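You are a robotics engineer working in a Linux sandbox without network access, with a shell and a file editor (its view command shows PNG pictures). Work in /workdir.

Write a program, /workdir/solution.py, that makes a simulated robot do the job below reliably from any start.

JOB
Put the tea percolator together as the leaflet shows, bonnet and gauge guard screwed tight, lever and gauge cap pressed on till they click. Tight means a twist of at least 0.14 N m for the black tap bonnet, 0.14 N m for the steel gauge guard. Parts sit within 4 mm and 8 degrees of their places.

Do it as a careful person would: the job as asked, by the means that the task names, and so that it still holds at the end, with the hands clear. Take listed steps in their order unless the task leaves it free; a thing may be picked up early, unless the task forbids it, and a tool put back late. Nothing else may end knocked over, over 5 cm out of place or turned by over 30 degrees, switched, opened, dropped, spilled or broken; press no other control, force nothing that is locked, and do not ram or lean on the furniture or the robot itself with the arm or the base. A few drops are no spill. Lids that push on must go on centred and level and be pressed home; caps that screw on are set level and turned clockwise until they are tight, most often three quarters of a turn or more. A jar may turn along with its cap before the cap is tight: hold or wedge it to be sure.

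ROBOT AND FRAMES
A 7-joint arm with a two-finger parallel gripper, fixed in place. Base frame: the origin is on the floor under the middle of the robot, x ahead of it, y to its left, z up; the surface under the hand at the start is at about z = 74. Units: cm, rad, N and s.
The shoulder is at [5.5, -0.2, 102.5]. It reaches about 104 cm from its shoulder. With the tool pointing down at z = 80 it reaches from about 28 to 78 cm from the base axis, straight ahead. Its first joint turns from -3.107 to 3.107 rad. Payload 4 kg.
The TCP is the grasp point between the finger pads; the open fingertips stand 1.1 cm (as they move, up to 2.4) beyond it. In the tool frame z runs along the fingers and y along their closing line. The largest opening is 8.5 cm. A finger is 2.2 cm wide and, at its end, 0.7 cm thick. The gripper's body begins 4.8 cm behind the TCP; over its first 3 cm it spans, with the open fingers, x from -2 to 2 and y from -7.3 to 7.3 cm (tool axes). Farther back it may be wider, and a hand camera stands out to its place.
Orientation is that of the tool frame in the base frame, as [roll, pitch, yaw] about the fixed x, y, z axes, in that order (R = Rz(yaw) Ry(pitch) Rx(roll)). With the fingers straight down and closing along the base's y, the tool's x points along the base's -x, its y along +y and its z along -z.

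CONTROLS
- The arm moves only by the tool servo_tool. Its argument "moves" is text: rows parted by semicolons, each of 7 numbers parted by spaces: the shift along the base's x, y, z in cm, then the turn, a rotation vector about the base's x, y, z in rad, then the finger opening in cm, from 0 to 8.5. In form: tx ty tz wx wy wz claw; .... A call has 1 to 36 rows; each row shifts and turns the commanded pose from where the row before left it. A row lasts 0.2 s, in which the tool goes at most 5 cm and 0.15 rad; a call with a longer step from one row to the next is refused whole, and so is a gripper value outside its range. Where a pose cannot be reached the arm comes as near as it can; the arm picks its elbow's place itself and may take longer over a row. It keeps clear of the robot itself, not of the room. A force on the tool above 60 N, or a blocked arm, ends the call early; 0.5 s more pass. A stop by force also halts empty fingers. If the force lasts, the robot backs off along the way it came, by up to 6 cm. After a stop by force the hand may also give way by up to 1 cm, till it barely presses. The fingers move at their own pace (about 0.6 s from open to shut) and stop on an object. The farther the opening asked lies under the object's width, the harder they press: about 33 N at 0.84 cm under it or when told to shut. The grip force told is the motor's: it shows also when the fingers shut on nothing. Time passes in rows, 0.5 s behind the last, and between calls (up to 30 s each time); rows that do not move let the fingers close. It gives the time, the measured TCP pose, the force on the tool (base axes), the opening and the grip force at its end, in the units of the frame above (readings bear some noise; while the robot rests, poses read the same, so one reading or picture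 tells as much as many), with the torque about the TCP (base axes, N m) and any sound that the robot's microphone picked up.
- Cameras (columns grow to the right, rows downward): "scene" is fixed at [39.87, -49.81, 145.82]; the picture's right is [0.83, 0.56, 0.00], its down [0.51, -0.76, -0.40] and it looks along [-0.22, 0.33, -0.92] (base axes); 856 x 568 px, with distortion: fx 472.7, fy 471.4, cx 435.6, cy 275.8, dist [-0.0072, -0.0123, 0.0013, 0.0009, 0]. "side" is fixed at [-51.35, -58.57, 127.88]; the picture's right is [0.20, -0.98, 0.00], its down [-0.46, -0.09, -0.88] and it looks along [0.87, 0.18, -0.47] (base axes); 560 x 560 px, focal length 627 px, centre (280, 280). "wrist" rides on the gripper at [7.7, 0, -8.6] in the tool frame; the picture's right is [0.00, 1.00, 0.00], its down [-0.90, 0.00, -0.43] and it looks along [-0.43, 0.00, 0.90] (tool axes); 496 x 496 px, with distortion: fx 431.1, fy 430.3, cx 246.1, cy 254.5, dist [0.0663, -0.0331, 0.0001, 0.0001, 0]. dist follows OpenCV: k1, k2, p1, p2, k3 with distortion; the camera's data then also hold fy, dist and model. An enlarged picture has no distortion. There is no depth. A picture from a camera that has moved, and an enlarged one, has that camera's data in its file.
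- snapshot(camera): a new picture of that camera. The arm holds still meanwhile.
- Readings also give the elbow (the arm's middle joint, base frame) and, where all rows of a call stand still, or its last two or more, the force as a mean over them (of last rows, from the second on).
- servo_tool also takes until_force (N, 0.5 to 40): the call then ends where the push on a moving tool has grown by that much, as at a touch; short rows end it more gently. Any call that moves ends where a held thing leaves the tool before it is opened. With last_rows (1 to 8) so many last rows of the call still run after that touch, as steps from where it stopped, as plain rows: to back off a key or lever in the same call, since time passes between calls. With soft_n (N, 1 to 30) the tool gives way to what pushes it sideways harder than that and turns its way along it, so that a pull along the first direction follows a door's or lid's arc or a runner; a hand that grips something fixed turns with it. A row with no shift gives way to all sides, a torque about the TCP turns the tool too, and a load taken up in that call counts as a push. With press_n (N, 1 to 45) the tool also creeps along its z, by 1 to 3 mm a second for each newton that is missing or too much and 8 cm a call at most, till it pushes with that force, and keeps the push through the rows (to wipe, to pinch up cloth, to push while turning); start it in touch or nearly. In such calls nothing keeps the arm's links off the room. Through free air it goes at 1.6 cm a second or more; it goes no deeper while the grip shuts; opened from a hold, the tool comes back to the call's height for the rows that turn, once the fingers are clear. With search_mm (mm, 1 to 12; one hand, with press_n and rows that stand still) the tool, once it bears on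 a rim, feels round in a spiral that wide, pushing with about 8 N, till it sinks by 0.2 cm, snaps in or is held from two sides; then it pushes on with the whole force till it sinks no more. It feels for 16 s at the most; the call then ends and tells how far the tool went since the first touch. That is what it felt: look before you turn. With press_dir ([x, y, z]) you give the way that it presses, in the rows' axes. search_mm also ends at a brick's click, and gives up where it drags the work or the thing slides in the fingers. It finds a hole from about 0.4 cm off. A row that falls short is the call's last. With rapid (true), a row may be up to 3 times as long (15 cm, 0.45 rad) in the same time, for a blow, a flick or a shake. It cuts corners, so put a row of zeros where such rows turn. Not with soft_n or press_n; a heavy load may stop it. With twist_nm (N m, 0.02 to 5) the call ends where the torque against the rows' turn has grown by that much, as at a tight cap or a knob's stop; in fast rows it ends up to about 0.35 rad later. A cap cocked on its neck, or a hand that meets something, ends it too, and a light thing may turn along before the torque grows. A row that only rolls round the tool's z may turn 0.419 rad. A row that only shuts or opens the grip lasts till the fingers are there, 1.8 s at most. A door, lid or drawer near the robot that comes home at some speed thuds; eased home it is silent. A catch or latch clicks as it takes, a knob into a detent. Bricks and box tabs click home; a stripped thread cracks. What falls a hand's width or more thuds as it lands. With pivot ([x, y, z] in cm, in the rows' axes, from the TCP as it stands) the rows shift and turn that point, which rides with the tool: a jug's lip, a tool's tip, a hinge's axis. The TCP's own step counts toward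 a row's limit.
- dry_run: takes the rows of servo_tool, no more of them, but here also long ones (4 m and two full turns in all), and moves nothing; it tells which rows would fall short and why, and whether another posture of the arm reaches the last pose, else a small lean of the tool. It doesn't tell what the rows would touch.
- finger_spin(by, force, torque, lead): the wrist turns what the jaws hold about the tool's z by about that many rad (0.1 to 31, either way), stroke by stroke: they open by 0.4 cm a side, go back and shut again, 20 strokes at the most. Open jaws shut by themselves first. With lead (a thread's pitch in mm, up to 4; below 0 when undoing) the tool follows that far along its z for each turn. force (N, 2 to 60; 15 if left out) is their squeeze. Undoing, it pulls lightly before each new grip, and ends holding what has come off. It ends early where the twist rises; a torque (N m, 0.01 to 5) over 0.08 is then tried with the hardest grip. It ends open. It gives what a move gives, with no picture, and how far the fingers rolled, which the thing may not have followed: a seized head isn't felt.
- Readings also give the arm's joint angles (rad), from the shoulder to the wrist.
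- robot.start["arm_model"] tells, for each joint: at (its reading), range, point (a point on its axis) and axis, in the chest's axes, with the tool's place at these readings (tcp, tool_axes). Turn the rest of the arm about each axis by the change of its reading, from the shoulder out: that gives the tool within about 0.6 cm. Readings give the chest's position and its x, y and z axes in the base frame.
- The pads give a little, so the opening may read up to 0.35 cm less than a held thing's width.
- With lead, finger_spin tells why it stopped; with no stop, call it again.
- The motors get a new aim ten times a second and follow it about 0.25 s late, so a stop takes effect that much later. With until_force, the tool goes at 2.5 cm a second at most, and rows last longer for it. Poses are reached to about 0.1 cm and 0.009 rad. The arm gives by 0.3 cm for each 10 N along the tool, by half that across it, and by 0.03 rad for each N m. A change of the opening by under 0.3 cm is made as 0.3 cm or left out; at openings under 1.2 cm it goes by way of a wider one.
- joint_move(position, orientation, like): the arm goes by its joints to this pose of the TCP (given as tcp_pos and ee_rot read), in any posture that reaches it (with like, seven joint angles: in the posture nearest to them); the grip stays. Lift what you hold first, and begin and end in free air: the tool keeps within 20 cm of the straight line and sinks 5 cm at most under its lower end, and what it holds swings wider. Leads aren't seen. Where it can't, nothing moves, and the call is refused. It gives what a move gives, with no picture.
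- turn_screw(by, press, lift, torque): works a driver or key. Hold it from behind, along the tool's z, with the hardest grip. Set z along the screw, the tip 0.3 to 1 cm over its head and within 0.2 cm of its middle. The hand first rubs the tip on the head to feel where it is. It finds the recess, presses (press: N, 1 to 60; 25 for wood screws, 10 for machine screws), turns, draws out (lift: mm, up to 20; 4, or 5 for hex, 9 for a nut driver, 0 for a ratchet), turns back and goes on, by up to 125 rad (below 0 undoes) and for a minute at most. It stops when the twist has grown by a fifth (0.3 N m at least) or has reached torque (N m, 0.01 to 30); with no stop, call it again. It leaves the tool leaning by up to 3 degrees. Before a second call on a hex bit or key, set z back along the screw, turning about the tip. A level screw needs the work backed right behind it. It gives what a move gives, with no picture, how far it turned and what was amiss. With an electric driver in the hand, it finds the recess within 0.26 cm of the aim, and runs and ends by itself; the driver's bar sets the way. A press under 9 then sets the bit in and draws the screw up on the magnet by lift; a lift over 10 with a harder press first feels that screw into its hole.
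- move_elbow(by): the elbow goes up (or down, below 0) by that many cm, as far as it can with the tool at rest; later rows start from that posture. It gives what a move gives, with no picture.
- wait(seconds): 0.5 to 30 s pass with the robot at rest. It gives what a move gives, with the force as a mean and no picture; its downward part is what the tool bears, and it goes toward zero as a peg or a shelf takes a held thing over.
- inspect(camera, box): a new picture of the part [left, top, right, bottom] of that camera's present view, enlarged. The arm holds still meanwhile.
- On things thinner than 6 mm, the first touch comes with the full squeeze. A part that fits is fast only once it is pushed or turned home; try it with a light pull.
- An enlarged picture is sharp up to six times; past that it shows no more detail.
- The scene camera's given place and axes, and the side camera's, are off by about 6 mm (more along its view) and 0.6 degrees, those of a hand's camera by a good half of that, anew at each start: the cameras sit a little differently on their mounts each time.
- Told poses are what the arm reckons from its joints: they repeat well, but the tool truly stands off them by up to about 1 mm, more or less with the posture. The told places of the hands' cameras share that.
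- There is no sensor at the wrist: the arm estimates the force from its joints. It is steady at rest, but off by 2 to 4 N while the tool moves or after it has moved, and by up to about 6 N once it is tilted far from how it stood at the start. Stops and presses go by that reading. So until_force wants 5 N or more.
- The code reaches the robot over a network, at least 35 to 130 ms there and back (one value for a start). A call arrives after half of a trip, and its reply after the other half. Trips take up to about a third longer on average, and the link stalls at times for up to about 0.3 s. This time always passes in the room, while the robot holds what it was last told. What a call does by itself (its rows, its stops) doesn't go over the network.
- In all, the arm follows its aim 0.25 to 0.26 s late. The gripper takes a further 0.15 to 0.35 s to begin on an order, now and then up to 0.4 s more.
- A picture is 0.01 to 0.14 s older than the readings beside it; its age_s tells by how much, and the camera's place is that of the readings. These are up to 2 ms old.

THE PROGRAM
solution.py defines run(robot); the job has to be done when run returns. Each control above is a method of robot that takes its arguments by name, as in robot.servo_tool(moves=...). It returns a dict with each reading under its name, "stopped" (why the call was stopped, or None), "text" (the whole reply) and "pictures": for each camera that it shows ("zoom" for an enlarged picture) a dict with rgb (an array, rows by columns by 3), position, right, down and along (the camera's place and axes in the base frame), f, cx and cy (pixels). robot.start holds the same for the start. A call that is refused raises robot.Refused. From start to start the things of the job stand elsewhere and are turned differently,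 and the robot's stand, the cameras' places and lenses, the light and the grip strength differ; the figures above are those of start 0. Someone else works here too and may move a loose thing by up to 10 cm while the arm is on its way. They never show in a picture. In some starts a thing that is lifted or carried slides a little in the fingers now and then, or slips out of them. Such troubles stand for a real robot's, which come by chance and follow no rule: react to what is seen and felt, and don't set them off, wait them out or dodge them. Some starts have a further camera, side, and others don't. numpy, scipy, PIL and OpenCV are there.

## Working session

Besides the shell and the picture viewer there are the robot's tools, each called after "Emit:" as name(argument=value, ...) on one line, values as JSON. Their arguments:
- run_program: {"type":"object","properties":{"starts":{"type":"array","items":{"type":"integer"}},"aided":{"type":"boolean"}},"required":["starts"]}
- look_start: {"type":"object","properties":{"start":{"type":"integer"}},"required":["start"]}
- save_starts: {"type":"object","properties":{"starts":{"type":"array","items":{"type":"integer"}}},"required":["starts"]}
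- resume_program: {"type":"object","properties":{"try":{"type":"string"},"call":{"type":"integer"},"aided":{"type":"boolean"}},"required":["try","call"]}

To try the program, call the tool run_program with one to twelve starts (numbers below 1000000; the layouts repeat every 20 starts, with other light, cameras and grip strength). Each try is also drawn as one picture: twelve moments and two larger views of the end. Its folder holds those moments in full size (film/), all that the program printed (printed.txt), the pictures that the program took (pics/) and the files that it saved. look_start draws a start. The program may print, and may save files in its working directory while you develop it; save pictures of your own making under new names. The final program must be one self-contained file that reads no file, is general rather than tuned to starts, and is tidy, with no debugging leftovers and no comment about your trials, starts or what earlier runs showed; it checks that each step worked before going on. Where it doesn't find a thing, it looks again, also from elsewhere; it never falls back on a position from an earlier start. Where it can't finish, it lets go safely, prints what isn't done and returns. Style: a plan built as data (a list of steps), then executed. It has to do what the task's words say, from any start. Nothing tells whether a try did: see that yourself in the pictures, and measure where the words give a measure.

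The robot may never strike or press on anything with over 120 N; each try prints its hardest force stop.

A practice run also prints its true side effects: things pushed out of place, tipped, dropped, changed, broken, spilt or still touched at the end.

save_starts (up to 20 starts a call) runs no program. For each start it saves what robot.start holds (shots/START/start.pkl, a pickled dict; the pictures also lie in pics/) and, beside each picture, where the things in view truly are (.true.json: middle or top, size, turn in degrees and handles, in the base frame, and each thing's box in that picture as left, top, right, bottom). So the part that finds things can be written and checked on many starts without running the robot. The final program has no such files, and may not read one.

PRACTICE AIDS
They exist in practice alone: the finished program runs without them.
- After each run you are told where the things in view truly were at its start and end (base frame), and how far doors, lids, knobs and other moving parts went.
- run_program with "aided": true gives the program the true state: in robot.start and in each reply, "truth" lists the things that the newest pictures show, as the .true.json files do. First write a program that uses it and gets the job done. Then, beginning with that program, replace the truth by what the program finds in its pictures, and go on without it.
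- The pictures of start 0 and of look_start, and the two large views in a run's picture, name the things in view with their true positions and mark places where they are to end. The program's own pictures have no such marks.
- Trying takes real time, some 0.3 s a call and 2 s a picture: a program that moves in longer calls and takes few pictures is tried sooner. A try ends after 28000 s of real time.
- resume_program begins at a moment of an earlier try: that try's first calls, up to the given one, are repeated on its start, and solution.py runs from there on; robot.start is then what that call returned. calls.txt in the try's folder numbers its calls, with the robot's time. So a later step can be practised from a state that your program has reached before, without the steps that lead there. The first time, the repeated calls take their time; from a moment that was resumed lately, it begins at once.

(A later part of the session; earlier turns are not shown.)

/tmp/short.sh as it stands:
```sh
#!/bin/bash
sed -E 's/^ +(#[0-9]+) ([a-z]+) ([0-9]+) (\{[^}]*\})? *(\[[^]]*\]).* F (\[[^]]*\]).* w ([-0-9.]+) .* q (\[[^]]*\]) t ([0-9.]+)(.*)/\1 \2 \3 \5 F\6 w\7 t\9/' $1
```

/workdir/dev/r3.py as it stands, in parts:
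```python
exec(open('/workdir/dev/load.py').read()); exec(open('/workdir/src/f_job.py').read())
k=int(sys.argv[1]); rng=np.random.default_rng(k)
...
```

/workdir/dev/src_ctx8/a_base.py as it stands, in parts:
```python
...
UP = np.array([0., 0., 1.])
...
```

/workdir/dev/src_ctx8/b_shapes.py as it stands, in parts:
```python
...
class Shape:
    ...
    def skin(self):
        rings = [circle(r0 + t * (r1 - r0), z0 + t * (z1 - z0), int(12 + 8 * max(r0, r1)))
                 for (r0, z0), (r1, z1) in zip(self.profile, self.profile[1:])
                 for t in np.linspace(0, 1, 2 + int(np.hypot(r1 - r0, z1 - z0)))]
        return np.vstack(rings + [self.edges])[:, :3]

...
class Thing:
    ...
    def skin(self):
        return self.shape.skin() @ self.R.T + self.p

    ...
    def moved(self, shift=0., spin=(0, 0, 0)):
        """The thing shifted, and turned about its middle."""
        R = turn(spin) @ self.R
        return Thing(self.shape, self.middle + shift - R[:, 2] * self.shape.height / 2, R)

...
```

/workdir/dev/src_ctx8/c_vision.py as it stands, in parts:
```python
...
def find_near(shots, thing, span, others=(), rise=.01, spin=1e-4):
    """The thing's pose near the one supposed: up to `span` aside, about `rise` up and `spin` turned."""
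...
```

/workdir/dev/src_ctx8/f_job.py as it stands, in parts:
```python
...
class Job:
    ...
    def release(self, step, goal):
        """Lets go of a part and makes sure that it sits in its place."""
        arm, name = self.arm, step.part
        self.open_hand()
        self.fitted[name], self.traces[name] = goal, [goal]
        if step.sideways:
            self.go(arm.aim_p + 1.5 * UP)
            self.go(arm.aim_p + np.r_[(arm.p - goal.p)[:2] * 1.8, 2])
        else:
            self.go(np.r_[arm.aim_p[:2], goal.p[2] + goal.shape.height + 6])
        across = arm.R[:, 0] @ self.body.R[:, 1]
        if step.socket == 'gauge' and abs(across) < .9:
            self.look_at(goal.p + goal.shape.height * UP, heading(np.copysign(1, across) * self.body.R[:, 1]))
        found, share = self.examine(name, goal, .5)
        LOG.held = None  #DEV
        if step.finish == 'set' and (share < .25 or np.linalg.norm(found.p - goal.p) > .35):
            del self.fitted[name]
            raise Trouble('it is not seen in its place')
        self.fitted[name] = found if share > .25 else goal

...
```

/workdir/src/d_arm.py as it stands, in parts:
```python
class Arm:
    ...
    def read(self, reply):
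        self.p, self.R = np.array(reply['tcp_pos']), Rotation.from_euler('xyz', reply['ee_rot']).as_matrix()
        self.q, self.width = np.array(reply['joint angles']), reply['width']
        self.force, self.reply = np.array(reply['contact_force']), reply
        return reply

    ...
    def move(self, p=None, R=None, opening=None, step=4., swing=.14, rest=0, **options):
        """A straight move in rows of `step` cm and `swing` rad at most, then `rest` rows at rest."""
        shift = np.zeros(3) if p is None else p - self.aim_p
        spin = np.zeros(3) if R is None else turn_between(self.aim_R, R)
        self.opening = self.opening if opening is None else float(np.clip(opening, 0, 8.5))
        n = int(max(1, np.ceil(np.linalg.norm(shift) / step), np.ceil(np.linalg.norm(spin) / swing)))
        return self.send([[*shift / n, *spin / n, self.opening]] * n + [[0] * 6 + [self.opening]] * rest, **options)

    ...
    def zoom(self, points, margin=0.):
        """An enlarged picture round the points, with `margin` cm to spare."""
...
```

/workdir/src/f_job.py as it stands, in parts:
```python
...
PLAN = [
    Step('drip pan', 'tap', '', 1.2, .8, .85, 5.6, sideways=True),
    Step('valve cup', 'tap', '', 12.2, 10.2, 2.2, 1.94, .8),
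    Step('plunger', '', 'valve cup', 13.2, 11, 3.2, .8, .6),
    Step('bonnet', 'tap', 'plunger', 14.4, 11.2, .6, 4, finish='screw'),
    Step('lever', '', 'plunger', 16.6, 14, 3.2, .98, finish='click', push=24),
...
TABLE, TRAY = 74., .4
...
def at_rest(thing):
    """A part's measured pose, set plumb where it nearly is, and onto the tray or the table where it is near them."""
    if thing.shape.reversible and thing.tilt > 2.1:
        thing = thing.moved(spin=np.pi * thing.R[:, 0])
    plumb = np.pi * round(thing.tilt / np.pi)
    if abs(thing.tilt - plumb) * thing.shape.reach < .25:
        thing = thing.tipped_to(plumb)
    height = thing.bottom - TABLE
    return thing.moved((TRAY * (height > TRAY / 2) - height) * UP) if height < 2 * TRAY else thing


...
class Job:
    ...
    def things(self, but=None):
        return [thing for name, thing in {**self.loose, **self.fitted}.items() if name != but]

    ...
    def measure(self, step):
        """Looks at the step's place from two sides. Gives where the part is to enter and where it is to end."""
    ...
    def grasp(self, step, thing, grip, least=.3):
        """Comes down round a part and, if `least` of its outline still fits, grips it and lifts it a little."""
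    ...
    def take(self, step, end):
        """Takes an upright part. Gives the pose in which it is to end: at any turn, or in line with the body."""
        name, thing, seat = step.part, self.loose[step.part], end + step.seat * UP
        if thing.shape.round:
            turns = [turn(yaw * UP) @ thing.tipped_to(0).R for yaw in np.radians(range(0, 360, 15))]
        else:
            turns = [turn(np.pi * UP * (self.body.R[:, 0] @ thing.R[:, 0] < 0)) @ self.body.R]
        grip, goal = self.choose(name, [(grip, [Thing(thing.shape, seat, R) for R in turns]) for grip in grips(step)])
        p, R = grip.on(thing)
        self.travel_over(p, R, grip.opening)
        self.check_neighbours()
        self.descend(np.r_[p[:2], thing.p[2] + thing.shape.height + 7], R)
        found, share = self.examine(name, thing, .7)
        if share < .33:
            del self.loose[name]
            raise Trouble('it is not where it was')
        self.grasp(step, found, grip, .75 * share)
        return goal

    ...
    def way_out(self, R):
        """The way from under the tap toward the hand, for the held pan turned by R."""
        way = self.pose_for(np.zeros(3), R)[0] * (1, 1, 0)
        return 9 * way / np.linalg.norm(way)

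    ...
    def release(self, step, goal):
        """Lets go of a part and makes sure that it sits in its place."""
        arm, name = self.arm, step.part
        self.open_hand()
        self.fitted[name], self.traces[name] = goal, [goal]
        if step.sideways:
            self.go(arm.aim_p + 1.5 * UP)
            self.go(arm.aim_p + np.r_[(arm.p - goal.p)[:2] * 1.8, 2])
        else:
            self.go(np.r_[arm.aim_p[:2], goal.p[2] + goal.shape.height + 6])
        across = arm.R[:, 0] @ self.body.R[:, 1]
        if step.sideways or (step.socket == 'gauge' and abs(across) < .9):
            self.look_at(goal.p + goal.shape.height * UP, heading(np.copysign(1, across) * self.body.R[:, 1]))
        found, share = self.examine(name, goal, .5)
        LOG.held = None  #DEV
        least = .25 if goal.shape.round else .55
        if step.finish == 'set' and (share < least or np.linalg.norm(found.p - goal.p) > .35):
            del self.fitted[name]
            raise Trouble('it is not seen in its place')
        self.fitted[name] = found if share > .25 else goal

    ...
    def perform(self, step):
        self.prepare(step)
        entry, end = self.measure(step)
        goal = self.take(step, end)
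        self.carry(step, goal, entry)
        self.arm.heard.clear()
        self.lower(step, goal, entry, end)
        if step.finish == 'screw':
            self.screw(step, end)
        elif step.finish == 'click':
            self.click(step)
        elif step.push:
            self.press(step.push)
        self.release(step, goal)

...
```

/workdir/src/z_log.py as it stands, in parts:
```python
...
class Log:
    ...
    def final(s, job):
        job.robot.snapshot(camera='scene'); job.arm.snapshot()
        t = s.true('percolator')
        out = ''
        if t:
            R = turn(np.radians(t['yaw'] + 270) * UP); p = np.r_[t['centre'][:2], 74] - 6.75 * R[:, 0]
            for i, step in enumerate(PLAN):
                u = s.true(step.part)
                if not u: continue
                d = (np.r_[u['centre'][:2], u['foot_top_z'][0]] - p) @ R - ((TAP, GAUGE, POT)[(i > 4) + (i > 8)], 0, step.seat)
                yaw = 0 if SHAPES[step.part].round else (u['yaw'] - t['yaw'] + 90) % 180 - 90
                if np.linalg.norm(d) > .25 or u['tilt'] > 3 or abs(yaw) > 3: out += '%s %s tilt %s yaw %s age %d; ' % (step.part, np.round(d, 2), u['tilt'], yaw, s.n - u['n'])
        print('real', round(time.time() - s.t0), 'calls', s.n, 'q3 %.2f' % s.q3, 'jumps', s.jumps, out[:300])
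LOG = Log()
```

```bash
cd /workdir; for s in 208 214; do /tmp/short.sh runs/046_start$s/log.txt | grep -E '^STEP|^TROUBLE|^examine|^MOVED|^close|^wide|^choose|^in hand' | cut -c1-170 | head -44; echo; done; /tmp/short.sh runs/046_start214/log.txt | grep -B8 'TROUBLE it meets' | cut -c1-200
```

```text
STEP drip pan 0 real 5.436
choose drip pan 0.0 [0.    3.938 2.96 ] 5.6 (45, 10) (45, 10) 1.088 0.699
examine drip pan [ 15.008 -54.448  74.391] [-0.05  -0.021 -0.009] 135.019 0.932 1 err [ 0.01 -0.05 -0.01] tilt 0
MOVED grey drip pan [15.0, -54.4, 75.4] -135.0 0 #49 -> [10.9, -60.9, 75.4] -134.0 0 #50
MOVED grey drip pan [10.7, -60.9, 75.4] -134.0 0 #51 -> [10.1, -60.6, 75.4] -134.0 0 #52
MOVED grey drip pan [10.1, -60.6, 75.4] -134.0 0 #52 -> [9.9, -60.4, 75.4] -134.0 0 #53
examine drip pan [ 15.272 -54.2    74.402] [0.264 0.249 0.011] 135.458 0.326 1 err [5.37 6.2  0.  ] tilt 0
TROUBLE it is not between the fingers # 54
STEP drip pan 1 real 82.302
close drip pan False [(0.11, 2)] [ 14.757 -54.999  75.511] err [4.96 5.1  0.11] tilt 0
wide drip pan True [(0.96, [9.9, -60.1, 75.2]), (0.96, [9.9, -60.1, 75.2]), (0.62, [10.4, -59.5, 75.1]), (0.62, [9.3, -60.6, 75.3])] [9.8, -60.1, 75.4]
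close drip pan True [(0.86, 0), (0.86, 0), (0.86, 0), (0.55, 1), (0.55, 1), (0.52, 1)] [  9.867 -60.127  75.374] err [ 0.07 -0.03 -0.03] tilt 0
choose drip pan 0.0 [0.    3.938 2.96 ] 5.6 (-133, 10) (-135, 10) 1.156 0.732
examine drip pan [  9.875 -60.151  74.39 ] [ 0.008 -0.024 -0.01 ] -43.478 0.745 1 err [ 0.08 -0.05 -0.01] tilt 0
examine drip pan [  9.851 -60.148  74.403] [-0.024  0.002  0.014] -43.398 0.729 1 err [ 0.05 -0.05  0.  ] tilt 0
in hand drip pan [ 0.017 -0.     0.003] 0.205 0.627 true offset [ 0.091 -0.056 -0.053] 0 w 5.6 40.5
TROUBLE INDUCED under the tap # 121
in hand drip pan [ 0.019 -0.     0.008] 0.246 0.646 true offset [ 0.028 -0.018  0.013] 0 w 5.6 40.6
STEP drip pan 2 real 198.689
close drip pan False [(0.87, 0)] [ 10.067 -60.189  75.349] err [-0.03  0.11 -0.05] tilt 0
choose drip pan 0.0 [0.    3.938 2.96 ] 5.6 (-134, 10) (-135, 10) 1.156 0.732
examine drip pan [ 10.058 -60.206  74.38 ] [-0.009 -0.016 -0.02 ] -44.213 0.738 1 err [-0.04  0.09 -0.02] tilt 0
examine drip pan [ 10.04  -60.234  74.355] [-0.018 -0.029 -0.026] -44.142 0.693 1 err [-0.06  0.07 -0.05] tilt 0
in hand drip pan [0.036 0.    0.029] 0.607 0.624 true offset [ 0.001 -0.006  0.012] 0 w 5.6 39.8
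examine drip pan [ 19.434 -27.864  74.803] [-0.039  0.019  0.003] -44.942 0.789 1 err [-0.07  0.04  0.  ] tilt 0
TROUBLE it is not seen in its place # 183
STEP drip pan 3 real 259.793
close drip pan False [(0.82, 0)] [ 19.473 -27.899  75.792] err [-0.03  0.   -0.01] tilt 0
choose drip pan 0.0 [0.    5.002 3.043] 5.6 (-136, 18) (-135, 18) 0.975 0.73
examine drip pan [ 19.303 -28.017  74.397] [-0.17  -0.118 -0.003] -45.673 0.645 1 err [-0.2  -0.12 -0.4 ] tilt 0
examine drip pan [ 19.303 -28.017  74.397] [0. 0. 0.] -45.673 0.0 1 err [-0.2  -0.12 -0.4 ] tilt 0
TROUBLE it is not between the fingers # 218
STEP drip pan 4 real 293.318
close drip pan False [(0.82, 0)] [ 19.46  -27.884  75.8  ] err [-0.04  0.02 -0.  ] tilt 0
choose drip pan 0.0 [0.    5.002 3.043] 5.6 (-136, 18) (-135, 18) 0.978 0.73
examine drip pan [ 19.342 -28.006  74.395] [-0.119 -0.122 -0.005] -45.628 0.655 1 err [-0.16 -0.11 -0.41] tilt 0
examine drip pan [ 19.342 -28.006  74.395] [0. 0. 0.] -45.628 0.0 1 err [-0.16 -0.11 -0.41] tilt 0
TROUBLE it is not between the fingers # 252
STEP drip pan 5 real 328.818
close drip pan False [(0.81, 0)] [ 19.454 -27.895  75.798] err [-0.05  0.01 -0.  ] tilt 0
choose drip pan 0.0 [0.    5.002 3.043] 5.6 (-136, 18) (-135, 18) 0.981 0.73
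examine drip pan [ 19.465 -27.798  74.406] [0.011 0.097 0.006] -45.688 0.522 1 err [-0.03  0.1  -0.39] tilt 0
examine drip pan [ 19.465 -27.798  74.406] [0. 0. 0.] -45.688 0.0 1 err [-0.03  0.1  -0.39] tilt 0
TROUBLE it is not between the fingers # 288

STEP drip pan 0 real 6.385
choose drip pan 0.0 [0.    3.938 2.96 ] 5.6 (-90, 10) (-90, 10) 1.145 0.716
examine drip pan [ 43.938 -23.536  74.383] [ 0.029 -0.016 -0.017] -0.185 0.718 1 err [-0.06 -0.04 -0.02] tilt 0
examine drip pan [ 43.934 -23.542  74.375] [-0.004 -0.005 -0.008] -0.101 0.734 1 err [-0.07 -0.04 -0.03] tilt 0
in hand drip pan [-0.01   0.    -0.021] 0.547 0.717 true offset [-0.071  0.028 -0.024] 0 w 5.59 34.3
TROUBLE INDUCED under the tap # 64
in hand drip pan [-0.114  0.     0.199] -2.457 0.619 true offset [-0.077 -0.081  0.217] 3 w 5.59 34.4
STEP drip pan 1 real 108.516
close drip pan False [(0.84, 0)] [ 44.113 -23.66   75.345] err [-0.09 -0.06 -0.06] tilt 0
choose drip pan 0.0 [0.    3.938 2.96 ] 5.6 (-90, 10) (-90, 10) 1.145 0.716
examine drip pan [ 44.176 -23.663  74.395] [ 0.063 -0.003 -0.005] 0.025 0.717 1 err [-0.02 -0.06 -0.  ] tilt 0
examine drip pan [ 44.149 -23.698  74.392] [-0.027 -0.035 -0.003] 0.053 0.722 1 err [-0.05 -0.1  -0.01] tilt 0
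in hand drip pan [0.022 0.    0.01 ] 0.769 0.628 true offset [-0.032  0.037 -0.071] 0 w 5.59 27.8
TROUBLE it meets something on its way # 115
in hand drip pan [ 0.024 -0.     0.028] 0.238 0.659 true offset [-0.048 -0.039 -0.011] 0 w 5.59 27.9
STEP drip pan 2 real 181.455
close drip pan False [(0.84, 1)] [ 44.147 -23.674  75.35 ] err [-0.05 -0.07 -0.05] tilt 0
choose drip pan 0.0 [0.    3.938 2.96 ] 5.6 (-90, 10) (-90, 10) 1.145 0.716
examine drip pan [ 44.173 -23.665  74.373] [ 0.026  0.009 -0.027] -0.333 0.752 1 err [-0.03 -0.06 -0.03] tilt 0
examine drip pan [ 44.18  -23.723  74.387] [ 0.007 -0.058  0.014] -0.414 0.704 1 err [-0.02 -0.12 -0.01] tilt 0
in hand drip pan [ 0.018  0.    -0.008] 0.966 0.658 true offset [-0.01   0.023 -0.007] 0 w 5.59 27.7
examine drip pan [31.812 -0.89  74.804] [ 0.046 -0.03   0.004] 0.665 0.76 1 err [-0.09  0.01  0.  ] tilt 0
TROUBLE it is not seen in its place # 178
STEP drip pan 3 real 246.944
close drip pan False [(0.83, 0)] [31.837 -0.898 75.773] err [-0.06  0.   -0.03] tilt 0
choose drip pan 0.0 [0.    5.002 3.043] 5.6 (-89, 18) (-89, 18) 0.979 0.714
examine drip pan [31.83  -1.057 74.402] [-0.008 -0.159  0.002] 0.486 0.59 1 err [-0.07 -0.16 -0.4 ] tilt 0
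examine drip pan [31.83  -1.057 74.402] [0. 0. 0.] 0.486 0.0 1 err [-0.07 -0.16 -0.4 ] tilt 0
TROUBLE it is not between the fingers # 212
STEP drip pan 4 real 279.645
close drip pan False [(0.71, 1)] [31.841 -0.952 75.79 ] err [-0.06 -0.05 -0.01] tilt 0
choose drip pan 0.0 [0.    5.002 3.043] 5.6 (-89, 18) (-90, 18) 0.976 0.714
examine drip pan [31.817 -1.054 74.403] [-0.024 -0.101  0.003] 0.903 0.537 1 err [-0.08 -0.15 -0.4 ] tilt 0
examine drip pan [31.728 -1.012 74.418] [-0.089  0.042  0.015] 0.096 0.249 1 err [-0.17 -0.11 -0.38] tilt 0
TROUBLE it is not between the fingers # 246
STEP drip pan 5 real 313.033
close drip pan False [(0.82, 0)] [31.824 -0.916 75.77 ] err [-0.08 -0.02 -0.03] tilt 0
choose drip pan 0.0 [0.    5.002 3.043] 5.6 (-89, 18) (-90, 18) 0.98 0.714
examine drip pan [31.809 -1.029 74.407] [-0.016 -0.113  0.007] 0.695 0.612 1 err [-0.09 -0.13 -0.39] tilt 0
examine drip pan [31.421 -0.714 74.411] [-0.388  0.315  0.004] -1.326 0.385 1 err [-0.48  0.19 -0.39] tilt 0
TROUBLE it is not between the fingers # 281
STEP drip pan 6 real 349.979
close drip pan False [(0.81, 0)] [31.822 -0.922 75.765] err [-0.08 -0.02 -0.04] tilt 0
choose drip pan 0.0 [0.    5.002 3.043] 5.6 (-89, 18) (-90, 18) 0.978 0.714

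examine drip pan [ 44.149 -23.698  74.392] [-0.027 -0.035 -0.003] 0.053 0.722 1 err [-0.05 -0.1  -0.01] tilt 0
#109 servo 5 [ 44.2  -19.67  77.35] F[0.4, -0.5, -0.5] w5.59 t225.6
#110 servo 2 [ 44.21 -19.73  80.36] F[-2.0, -1.0, -2.6] w5.59 t227.3
#111 servo 7 [ 44.24 -19.68 105.04] F[-2.8, -1.8, -3.9] w5.59 t229.4
#112 servo 13 [ 31.72  12.08 105.02] F[-1.4, -1.3, -1.3] w5.59 t232.6
#113 servo 21 [31.7  12.14 84.61] F[-0.9, -1.8, -1.0] w5.59 t241.4
in hand drip pan [0.022 0.    0.01 ] 0.769 0.628 true offset [-0.032  0.037 -0.071] 0 w 5.59 27.8
#115 servo 8 [31.84 12.02 79.62] F[-1.3, -1.3, -0.4] w5.59 t244.6
TROUBLE it meets something on its way # 115
```

```bash
cd /workdir; grep -E '^ +#115 ' runs/046_start214/log.txt | cut -c1-420; python3 - <<'E'
def rep(a,b):
    global s
    assert s.count(a)==1,(s.count(a),a)
    s=s.replace(a,b)
p='src/f_job.py'; s=open(p).read()
rep('''        found, share = self.examine(name, goal, .5)
''','''        found, share = self.examine(name, goal, 6 if step.sideways else .5)
''')
rep('''        least = .25 if goal.shape.round else .55
        if step.finish == 'set' and (share < least or''','''        if step.finish == 'set' and (share < .25 or''')
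rep("if height < 2 * TRAY else thing","if height < 1.6 * TRAY else thing")
rep('''        self.grasp(step, found, grip, .75 * share)
''','''        under_tap = step.sideways and np.linalg.norm(found.p - goal.p) < 5
        self.grasp(step, found, grip, 0 if under_tap else share * (.55 if self.wary else .75))
''')
rep('''        entry, end = self.measure(step)
        goal = self.take(step, end)
''','''        entry, end = self.measure(step)
        thing = self.loose[step.part]
        if step.finish == 'set' and not step.push and np.linalg.norm(thing.p - end - step.seat * UP) < .2:
            self.fitted[step.part] = self.loose.pop(step.part)
            return
        goal = self.take(step, end)
''')
open(p,'w').write(s)
E
cat > src/e_pan.py <<'E'

_do, _lower, _examine = Job.do, Job.lower, Job.examine
state = dict(lower=0, release=0)
Job.do = lambda self, step: _do(self, step) if step is PLAN[0] else None
def lower(self, step, goal, entry, end):
    state['lower'] += 1
    if state['lower'] == 1 and self.robot.start['tcp_pos'][0] * 100 % 2 < 1:
        d = self.way_out(goal.R) / 9 * 1.2
        print('MISPLACED'); self.arm.move(self.arm.aim_p + d); self.arm.move(self.arm.aim_p - UP, step=.3, until_force=6)
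        state['release'] = 1
        return
    return _lower(self, step, goal, entry, end)
def examine(self, name, thing, span, rise=.01):
    found, share = _examine(self, name, thing, span, rise)
    if span == 6:
        state['release'] += 1
        shot, others = self.arm.zoom(thing.skin(), span + .3), self.things(name)
        print('release', round(share, 2), np.round(found.p - thing.p, 2), 'rivals', [round(float(np.linalg.norm(find_near([shot], thing.moved(d * thing.R[:, 1]), 6, others, .01, .05)[0].p - found.p)), 2) for d in (-5.5, -3.3, -2.2, -1.1, 1.1, 2.2, 3.3, 5.5)])
        if state['release'] == 1: share = 0
    return found, share
Job.lower, Job.examine = lower, examine
E
./build.sh f_job.py e_pan.py; sed -i 's/out\[:300\]/out[:120]/' src/z_log.py; ./build.sh f_job.py e_pan.py
```

```text
   #115 servo 8 {'until_force': 8} [31.84 12.02 79.62] err [ 0.18 -0.1   1.06] [ 0.01   0.005 -0.   ] F [-1.3, -1.3, -0.4] M [0.2, -0.16, 0.02] w 5.59 27.7 q [ 3.06 -0.64  2.33  2.31  0.96  0.73 -3.06] t 244.6 | None ['out of reach, approached as far as the arm can: row 7 (row 7: joint 1, 7 at its end (1 is at the shoulder); short by 1.0 cm and 0.0 rad)']
```

Emit:
run_program(starts=[135,206,208,214,202,217], aided=true)

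```text
start 135: the program ran to its end; ended at 218 s after 124 calls; force stops 0; side effects: none; picture: runs/047_start135/film.png
truly, at the start (base frame, cm): tea percolator middle [30.7, -32.1, 85.2], turned -135.0 degrees; white valve cup middle [28.2, -56.2, 75.9], turned -137.0 degrees; brass plunger middle [10.3, -38.7, 77.2], turned -137.0 degrees; orange gauge seal middle [13.3, -70.0, 75.2], turned -137.0 degrees; clear gauge tube middle [6.0, -42.9, 78.7], turned -137.0 degrees; steel riser stem middle [-1.8, -50.6, 80.8], turned -137.0 degrees; steel tea basket middle [65.5, -13.2, 76.4], turned 160.0 degrees; steel basket cover middle [55.9, -26.1, 75.7], turned -132.0 degrees; percolator lid middle [47.6, -9.1, 76.8], turned -132.0 degrees; grey drip pan middle [17.7, -51.7, 75.4], turned -137.0 degrees; black tap bonnet middle [22.4, -61.0, 75.8], turned -137.0 degrees; red tap lever middle [17.9, -65.6, 77.5], turned -137.0 degrees; steel gauge guard middle [6.7, -53.1, 78.9], turned -137.0 degrees; blue gauge cap middle [1.9, -57.8, 75.9], turned -137.0 degrees; teal parts tray middle [52.8, -13.8, 74.7], turned -132.0 degrees
truly, at the end (base frame, cm): tea percolator middle [30.7, -32.1, 85.2], turned -135.0 degrees; white valve cup middle [28.2, -56.2, 75.9], turned -137.0 degrees; brass plunger middle [10.3, -38.7, 77.2], turned -137.0 degrees; orange gauge seal middle [13.3, -70.0, 75.2], turned -137.0 degrees; clear gauge tube middle [6.0, -42.9, 78.7], turned -137.0 degrees; steel riser stem middle [-1.8, -50.6, 80.8], turned -137.0 degrees; steel tea basket middle [65.5, -13.2, 76.4], turned 160.0 degrees; steel basket cover middle [55.9, -26.1, 75.7], turned -132.0 degrees; percolator lid middle [47.6, -9.1, 76.8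], turned -132.0 degrees; grey drip pan middle [23.1, -24.4, 75.8], turned -135.0 degrees; black tap bonnet middle [22.4, -61.0, 75.8], turned -137.0 degrees; red tap lever middle [17.9, -65.6, 77.5], turned -137.0 degrees; steel gauge guard middle [6.7, -53.1, 78.9], turned -137.0 degrees; blue gauge cap middle [1.9, -57.8, 75.9], turned -137.0 degrees; teal parts tray middle [12.4, -54.0, 75.1], turned -137.0 degrees; teal parts tray middle [52.8, -13.8, 74.7], turned -132.0 degrees
MISPLACED
release 0.72 [-0.78 -0.67  0.  ] rivals [1.15, 0.9, 0.62, 0.03, 0.03, 0.9, 1.15, 0.9]
drip pan: it is not seen in its place; trying again
release 0.89 [ 0.07  0.02 -0.  ] rivals [2.8, 1.85, 1.85, 1.83, 0.15, 0.15, 2.14, 4.19]
real 148 calls 124 q3 0.80 jumps 0 valve cup [-26.27  18.81  -9.8 ] tilt 0 yaw 0 age 0; plunger [ -1.24  19.09 -10.6 ] tilt 0 yaw 0 age 0; bonnet [-25.57

start 206: the program ran to its end; ended at 221 s after 124 calls; force stops 0; side effects: none; picture: runs/047_start206/film.png
truly, at the start (base frame, cm): tea percolator middle [39.5, -1.0, 85.2], turned -90.0 degrees; white valve cup middle [54.5, -19.0, 75.9], turned -90.0 degrees; brass plunger middle [29.5, -20.0, 77.2], turned -90.0 degrees; orange gauge seal middle [54.2, -39.3, 75.2], turned -90.0 degrees; clear gauge tube middle [29.5, -26.0, 78.7], turned -90.0 degrees; steel riser stem middle [29.8, -37.0, 80.8], turned -90.0 degrees; steel tea basket middle [52.8, 33.4, 76.4], turned -90.0 degrees; steel basket cover middle [54.1, 21.1, 75.7], turned -150.0 degrees; percolator lid middle [35.3, 26.2, 76.8], turned -90.0 degrees; grey drip pan middle [44.0, -23.5, 75.4], turned -90.0 degrees; black tap bonnet middle [54.0, -26.5, 75.8], turned -90.0 degrees; red tap lever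 middle [54.2, -33.0, 77.5], turned -90.0 degrees; steel gauge guard middle [37.5, -32.5, 78.9], turned -90.0 degrees; blue gauge cap middle [37.5, -39.2, 75.9], turned -90.0 degrees; teal parts tray middle [42.0, -29.0, 75.1], turned -90.0 degrees
truly, at the end (base frame, cm): tea percolator middle [39.5, -1.0, 85.2], turned -90.0 degrees; white valve cup middle [54.5, -19.0, 75.9], turned -90.0 degrees; brass plunger middle [29.5, -20.0, 77.2], turned -90.0 degrees; orange gauge seal middle [54.2, -39.3, 75.2], turned -90.0 degrees; clear gauge tube middle [29.5, -26.0, 78.7], turned -90.0 degrees; steel riser stem middle [29.8, -37.0, 80.8], turned -90.0 degrees; steel tea basket middle [52.8, 33.4, 76.4], turned -90.0 degrees; steel basket cover middle [54.1, 21.1, 75.7], turned -150.0 degrees; percolator lid middle [35.3, 26.2, 76.8], turned -90.0 degrees; grey drip pan middle [28.5, -1.1, 75.8], turned -90.0 degrees; black tap bonnet middle [54.0, -26.5, 75.8], turned -90.0 degrees; red tap lever middle [54.2, -33.0, 77.5], turned -90.0 degrees; steel gauge guard middle [37.5, -32.5, 78.9], turned -90.0 degrees; blue gauge cap middle [37.5, -39.2, 75.9], turned -90.0 degrees; teal parts tray middle [42.0, -29.0, 75.1], turned -90.0 degrees; teal parts tray middle [42.3, 26.3, 74.7], turned -90.0 degrees
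MISPLACED
release 0.78 [-0.18 -1.07  0.  ] rivals [0.8, 0.81, 0.91, 0.91, 0.02, 0.02, 0.91, 5.86]
drip pan: it is not seen in its place; trying again
release 0.68 [ 0.05 -0.23 -0.  ] rivals [5.8, 1.92, 0.07, 0.19, 0.07, 1.92, 1.92, 1.92]
real 169 calls 124 q3 2.35 jumps 0 valve cup [-26.   18.   -9.8] tilt 0 yaw 0 age 0; plunger [ -1.   19.  -10.6] tilt 0 yaw 0 age 0; bonnet [-25.5  25.5 -1

start 208: the program ran to its end; ended at 345 s after 160 calls; force stops 0; side effects: none; picture: runs/047_start208/film.png
truly, at the start (base frame, cm): tea percolator middle [27.2, -35.7, 85.2], turned -135.0 degrees; white valve cup middle [25.6, -58.6, 75.9], turned -135.0 degrees; brass plunger middle [7.1, -41.8, 77.2], turned -135.0 degrees; orange gauge seal middle [11.1, -72.9, 75.2], turned -135.0 degrees; clear gauge tube middle [2.9, -46.0, 78.7], turned -135.0 degrees; steel riser stem middle [-4.6, -54.1, 80.8], turned -135.0 degrees; steel tea basket middle [60.1, -18.2, 76.4], turned 157.0 degrees; steel basket cover middle [51.3, -30.0, 75.7], turned -135.0 degrees; percolator lid middle [43.8, -12.7, 76.8], turned -135.0 degrees; grey drip pan middle [15.0, -54.4, 75.4], turned -135.0 degrees; black tap bonnet middle [20.0, -63.6, 75.8], turned -135.0 degrees; red tap lever middle [15.6, -68.4, 77.5], turned -135.0 degrees; steel gauge guard middle [4.0, -56.3, 78.9], turned -135.0 degrees; blue gauge cap middle [-0.7, -61.0, 75.9], turned -135.0 degrees; teal parts tray middle [9.7, -56.9, 75.1], turned -135.0 degrees
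truly, at the end (base frame, cm): tea percolator middle [27.2, -35.7, 85.2], turned -135.0 degrees; white valve cup middle [25.6, -58.6, 75.9], turned -135.0 degrees; brass plunger middle [7.2, -41.8, 77.2], turned -135.0 degrees; orange gauge seal middle [11.1, -72.9, 75.2], turned -135.0 degrees; clear gauge tube middle [2.9, -46.0, 78.7], turned -135.0 degrees; steel riser stem middle [-4.6, -54.1, 80.8], turned -135.0 degrees; steel tea basket middle [60.1, -18.2, 76.4], turned 157.0 degrees; steel basket cover middle [51.3, -30.0, 75.7], turned -135.0 degrees; percolator lid middle [43.8, -12.7, 76.8], turned -135.0 degrees; grey drip pan middle [19.4, -27.9, 75.8], turned -135.0 degrees; black tap bonnet middle [20.0, -63.6, 75.8], turned -135.0 degrees; red tap lever middle [15.6, -68.4, 77.5], turned -135.0 degrees; steel gauge guard middle [4.0, -56.3, 78.9], turned -135.0 degrees; blue gauge cap middle [-0.7, -61.0, 75.9], turned -135.0 degrees; teal parts tray middle [9.7, -56.9, 75.1], turned -135.0 degrees; teal parts tray middle [48.8, -17.7, 74.7], turned -135.0 degrees
drip pan: it is not between the fingers; trying again
release 0.88 [ 0.01 -0.01 -0.  ] rivals [2.81, 2.84, 0.2, 0.2, 0.02, 0.2, 2.78, 4.39]
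drip pan: it is not seen in its place; trying again
real 216 calls 160 q3 1.95 jumps 1 valve cup [-26.06  17.32  -9.8 ] tilt 0 yaw 0 age 0; plunger [ -1.17  18.46 -10.6 ] tilt 0 yaw 0 age 0; bonnet [-25.64

start 214: the program ran to its end; ended at 291 s after 155 calls; force stops 0; side effects: none; picture: runs/047_start214/film.png
truly, at the start (base frame, cm): tea percolator middle [42.7, -0.7, 85.2], turned -89.0 degrees; white valve cup middle [54.5, -19.0, 75.9], turned -90.0 degrees; brass plunger middle [29.5, -20.0, 77.2], turned -90.0 degrees; orange gauge seal middle [54.2, -39.3, 75.2], turned -90.0 degrees; clear gauge tube middle [29.5, -26.0, 78.7], turned -90.0 degrees; steel riser stem middle [29.8, -37.0, 80.8], turned -90.0 degrees; steel tea basket middle [52.5, 34.4, 76.4], turned -88.0 degrees; steel basket cover middle [54.3, 19.7, 75.7], turned -149.0 degrees; percolator lid middle [35.2, 26.8, 76.8], turned -88.0 degrees; grey drip pan middle [44.0, -23.5, 75.4], turned -90.0 degrees; black tap bonnet middle [54.0, -26.5, 75.8], turned -90.0 degrees; red tap lever middle [54.2, -33.0, 77.5], turned -90.0 degrees; steel gauge guard middle [37.5, -32.5, 78.9], turned -90.0 degrees; blue gauge cap middle [37.5, -39.2, 75.9], turned -90.0 degrees; teal parts tray middle [42.0, -29.0, 75.1], turned -90.0 degrees
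truly, at the end (base frame, cm): tea percolator middle [42.7, -0.7, 85.2], turned -89.0 degrees; white valve cup middle [54.5, -19.0, 75.9], turned -90.0 degrees; brass plunger middle [29.5, -20.0, 77.2], turned -90.0 degrees; orange gauge seal middle [54.2, -39.3, 75.2], turned -90.0 degrees; clear gauge tube middle [29.5, -26.0, 78.7], turned -90.0 degrees; steel riser stem middle [29.8, -37.0, 80.8], turned -90.0 degrees; steel tea basket middle [52.5, 34.4, 76.4], turned -88.0 degrees; steel basket cover middle [54.3, 19.7, 75.7], turned -149.0 degrees; percolator lid middle [35.2, 26.8, 76.8], turned -88.0 degrees; grey drip pan middle [31.8, -1.0, 75.8], turned -89.0 degrees; black tap bonnet middle [54.0, -26.5, 75.8], turned -90.0 degrees; red tap lever middle [54.2, -33.0, 77.5], turned -90.0 degrees; steel gauge guard middle [37.5, -32.5, 78.9], turned -90.0 degrees; blue gauge cap middle [37.5, -39.2, 75.9], turned -90.0 degrees; teal parts tray middle [42.0, -29.0, 75.1], turned -90.0 degrees; teal parts tray middle [42.2, 27.1, 74.7], turned -88.0 degrees
MISPLACED
release 0.76 [ 0.11 -1.1   0.  ] rivals [0.77, 0.77, 0.88, 0.29, 0.29, 0.19, 0.89, 6.4]
drip pan: it is not seen in its place; trying again
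SLID drip pan [ 0.2  -0.   -0.37] [-0.11 -0.05  0.1 ] 3 # 112
release 0.67 [ 0.06 -0.45 -0.  ] rivals [3.62, 2.18, 2.07, 0.08, 2.08, 2.18, 3.05, 2.08]
drip pan: it is not seen in its place; trying again
real 200 calls 155 q3 2.40 jumps 1 valve cup [-22.48  18.5   -9.8 ] tilt 0 yaw 0 age 0; plunger [  2.53  19.07 -10.6 ] tilt 0 yaw 0 age 0; bonnet [-21.85

start 202: the program ran to its end; ended at 297 s after 156 calls; force stops 0; side effects: none; picture: runs/047_start202/film.png
truly, at the start (base frame, cm): tea percolator middle [38.6, -40.4, 85.2], turned -132.0 degrees; white valve cup middle [35.7, -62.6, 75.9], turned -135.0 degrees; brass plunger middle [17.3, -45.6, 77.2], turned -135.0 degrees; orange gauge seal middle [21.2, -76.7, 75.2], turned -135.0 degrees; clear gauge tube middle [13.1, -49.8, 78.7], turned -135.0 degrees; steel riser stem middle [5.5, -57.8, 80.8], turned -135.0 degrees; steel tea basket middle [75.6, -20.9, 76.4], turned 51.0 degrees; steel basket cover middle [65.1, -32.1, 75.7], turned 25.0 degrees; percolator lid middle [56.7, -14.2, 76.8], turned -134.0 degrees; grey drip pan middle [25.1, -58.3, 75.4], turned -135.0 degrees; black tap bonnet middle [30.1, -67.5, 75.8], turned -135.0 degrees; red tap lever middle [25.6, -72.3, 77.5], turned -135.0 degrees; steel gauge guard middle [14.2, -60.1, 78.9], turned -135.0 degrees; blue gauge cap middle [9.4, -64.8, 75.9], turned -135.0 degrees; teal parts tray middle [61.7, -19.0, 74.7], turned -134.0 degrees
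truly, at the end (base frame, cm): tea percolator middle [38.6, -40.4, 85.2], turned -132.0 degrees; white valve cup middle [35.7, -62.6, 75.9], turned -135.0 degrees; brass plunger middle [17.3, -45.6, 77.2], turned -135.0 degrees; orange gauge seal middle [21.2, -76.7, 75.2], turned -135.0 degrees; clear gauge tube middle [13.1, -49.8, 78.7], turned -135.0 degrees; steel riser stem middle [5.5, -57.8, 80.8], turned -135.0 degrees; steel tea basket middle [75.6, -20.9, 76.4], turned 51.0 degrees; steel basket cover middle [65.1, -32.1, 75.7], turned 25.0 degrees; percolator lid middle [56.7, -14.2, 76.8], turned -134.0 degrees; grey drip pan middle [30.5, -33.0, 75.8], turned -133.0 degrees; black tap bonnet middle [30.1, -67.5, 75.8], turned -135.0 degrees; red tap lever middle [25.6, -72.3, 77.5], turned -135.0 degrees; steel gauge guard middle [14.2, -60.1, 78.9], turned -135.0 degrees; blue gauge cap middle [9.4, -64.8, 75.9], turned -135.0 degrees; teal parts tray middle [19.8, -60.8, 75.1], turned -135.0 degrees
MISPLACED
release 0.8 [-0.91 -0.81  0.  ] rivals [0.61, 0.78, 0.01, 0.01, 0.01, 0.5, 0.5, 0.5]
drip pan: it is not seen in its place; trying again
drip pan: it has slipped out; trying again
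DROPPED drip pan [ 32.5 -30.7  81. ] [] # 107
release 0.88 [ 0.03 -0.02 -0.  ] rivals [1.83, 1.83, 1.83, 1.83, 0.0, 1.7, 1.83, 1.82]
real 198 calls 156 q3 0.56 jumps 0 valve cup [-23.7   18.44  -9.8 ] tilt 0 yaw 0 age 0; plunger [  1.35  18.12 -10.6 ] tilt 0 yaw 0 age 0; bonnet [-22.82

start 217: the program ran to its end; ended at 328 s after 171 calls; force stops 0; side effects: none; picture: runs/047_start217/film.png
truly, at the start (base frame, cm): tea percolator middle [39.5, -6.0, 85.2], turned -90.0 degrees; white valve cup middle [54.5, -24.0, 75.9], turned -90.0 degrees; brass plunger middle [29.5, -25.0, 77.2], turned -90.0 degrees; orange gauge seal middle [54.2, -44.3, 75.2], turned -90.0 degrees; clear gauge tube middle [29.5, -31.0, 78.7], turned -90.0 degrees; steel riser stem middle [29.8, -42.0, 80.8], turned -90.0 degrees; steel tea basket middle [50.1, 33.5, 76.4], turned -45.0 degrees; steel basket cover middle [53.9, 18.2, 75.7], turned -84.0 degrees; percolator lid middle [35.7, 23.1, 76.8], turned -84.0 degrees; grey drip pan middle [44.0, -28.5, 75.4], turned -90.0 degrees; black tap bonnet middle [54.0, -31.5, 75.8], turned -90.0 degrees; red tap lever middle [54.2, -38.0, 77.5], turned -90.0 degrees; steel gauge guard middle [37.5, -37.5, 78.9], turned -90.0 degrees; blue gauge cap middle [37.5, -44.2, 75.9], turned -90.0 degrees; teal parts tray middle [42.0, -34.0, 75.1], turned -90.0 degrees
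truly, at the end (base frame, cm): tea percolator middle [39.5, -6.0, 85.2], turned -90.0 degrees; white valve cup middle [54.5, -24.0, 75.9], turned -90.0 degrees; brass plunger middle [29.5, -25.0, 77.2], turned -90.0 degrees; orange gauge seal middle [54.2, -44.3, 75.2], turned -90.0 degrees; clear gauge tube middle [29.5, -31.0, 78.7], turned -90.0 degrees; steel riser stem middle [29.8, -42.0, 80.8], turned -90.0 degrees; steel tea basket middle [50.1, 33.5, 76.4], turned -45.0 degrees; steel basket cover middle [53.9, 18.2, 75.7], turned -84.0 degrees; percolator lid middle [35.7, 23.1, 76.8], turned -84.0 degrees; grey drip pan middle [28.5, -6.1, 75.8], turned -90.0 degrees; black tap bonnet middle [54.0, -31.5, 75.8], turned -90.0 degrees; red tap lever middle [54.2, -38.0, 77.5], turned -90.0 degrees; steel gauge guard middle [37.5, -37.5, 78.9], turned -90.0 degrees; blue gauge cap middle [37.5, -44.2, 75.9], turned -90.0 degrees; teal parts tray middle [42.0, -34.0, 75.1], turned -90.0 degrees
MISPLACED
release 0.73 [ 0.   -1.26  0.  ] rivals [0.89, 1.86, 0.79, 0.04, 0.04, 0.56, 0.85, 6.43]
drip pan: it is not seen in its place; trying again
release 0.82 [ 0.08 -0.45 -0.  ] rivals [3.64, 2.95, 0.26, 0.27, 2.08, 2.1, 3.09, 2.09]
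drip pan: it is not seen in its place; trying again
release 0.66 [ 0.01 -0.28 -0.  ] rivals [4.03, 2.29, 0.06, 0.06, 0.06, 1.98, 2.91, 2.94]
real 215 calls 171 q3 1.50 jumps 0 valve cup [-26.   18.   -9.8] tilt 0 yaw 0 age 0; plunger [ -1.   19.  -10.6] tilt 0 yaw 0 age 0; bonnet [-25.5  25.5 -1
```

```bash
cd /workdir; ls; ls src dev; cat build.sh final.sh; wc -l src/*
```

```text
__pycache__
build.sh
dev
final.sh
pics
runs
shots
solution.py
src
start0
dev:
__pycache__
arm1.py
f_job_v1.py
f_job_v2.py
f_job_v3.py
f_job_v4.py
fin.py
final_v1.py
fit0.py
g1.py
h1.py
h2.py
h3.py
h4.py
k1.py
k2.py
l1.py
l2.py
lib0.py
load.py
m1.py
mod.py
mont.py
mount1.npy
mount17.npy
mount3.npy
padfit.npy
r1.py
r2.py
r3.py
src_ctx6
src_ctx8
t1.py
t10.py
t2.py
t3.py
t4.py
t5.py
t6.py
t7.py
t8.py
t9.py
u1.py
u2.py
u3.py
u4.py
v1.py
v2.py
v3.py
v4.py
v5.py
v6.py
vis.py

src:
a_base.py
b_shapes.py
c2_search.py
c_vision.py
d_arm.py
e_common.py
e_cup.py
e_data.py
e_drop.py
e_exp1.py
e_exp2.py
e_exp3.py
e_exp4.py
e_exp5.py
e_exp6.py
e_exp7.py
e_hook.py
e_pan.py
e_views.py
f_job.py
z_log.py
#!/bin/bash
cd /workdir/src; cat a_base.py z_log.py b_shapes.py c_vision.py c2_search.py d_arm.py "$@" > ../solution.py; python3 -m py_compile ../solution.py
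#!/bin/bash
cd /workdir/src; cat a_base.py b_shapes.py c_vision.py c2_search.py d_arm.py f_job.py | grep -v '#DEV$' | python3 -c "
import sys,re
s=sys.stdin.read().rstrip()+'\n'
s=re.sub(r'\n{4,}','\n\n\n',s)
s=re.sub(r'(?<!\n)\n\n(?=(class |def |@dataclass))','\n\n\n',s)
print(s,end='')" > ${1:-../solution.py}; python3 -m py_compile ${1:-../solution.py}
    82 src/a_base.py
   234 src/b_shapes.py
    90 src/c2_search.py
   273 src/c_vision.py
   200 src/d_arm.py
    39 src/e_common.py
    24 src/e_cup.py
    53 src/e_data.py
    28 src/e_drop.py
    47 src/e_exp1.py
     8 src/e_exp2.py
    13 src/e_exp3.py
    22 src/e_exp4.py
    14 src/e_exp5.py
    22 src/e_exp6.py
    28 src/e_exp7.py
    28 src/e_hook.py
    21 src/e_pan.py
    12 src/e_views.py
   842 src/f_job.py
    74 src/z_log.py
  2154 total
```

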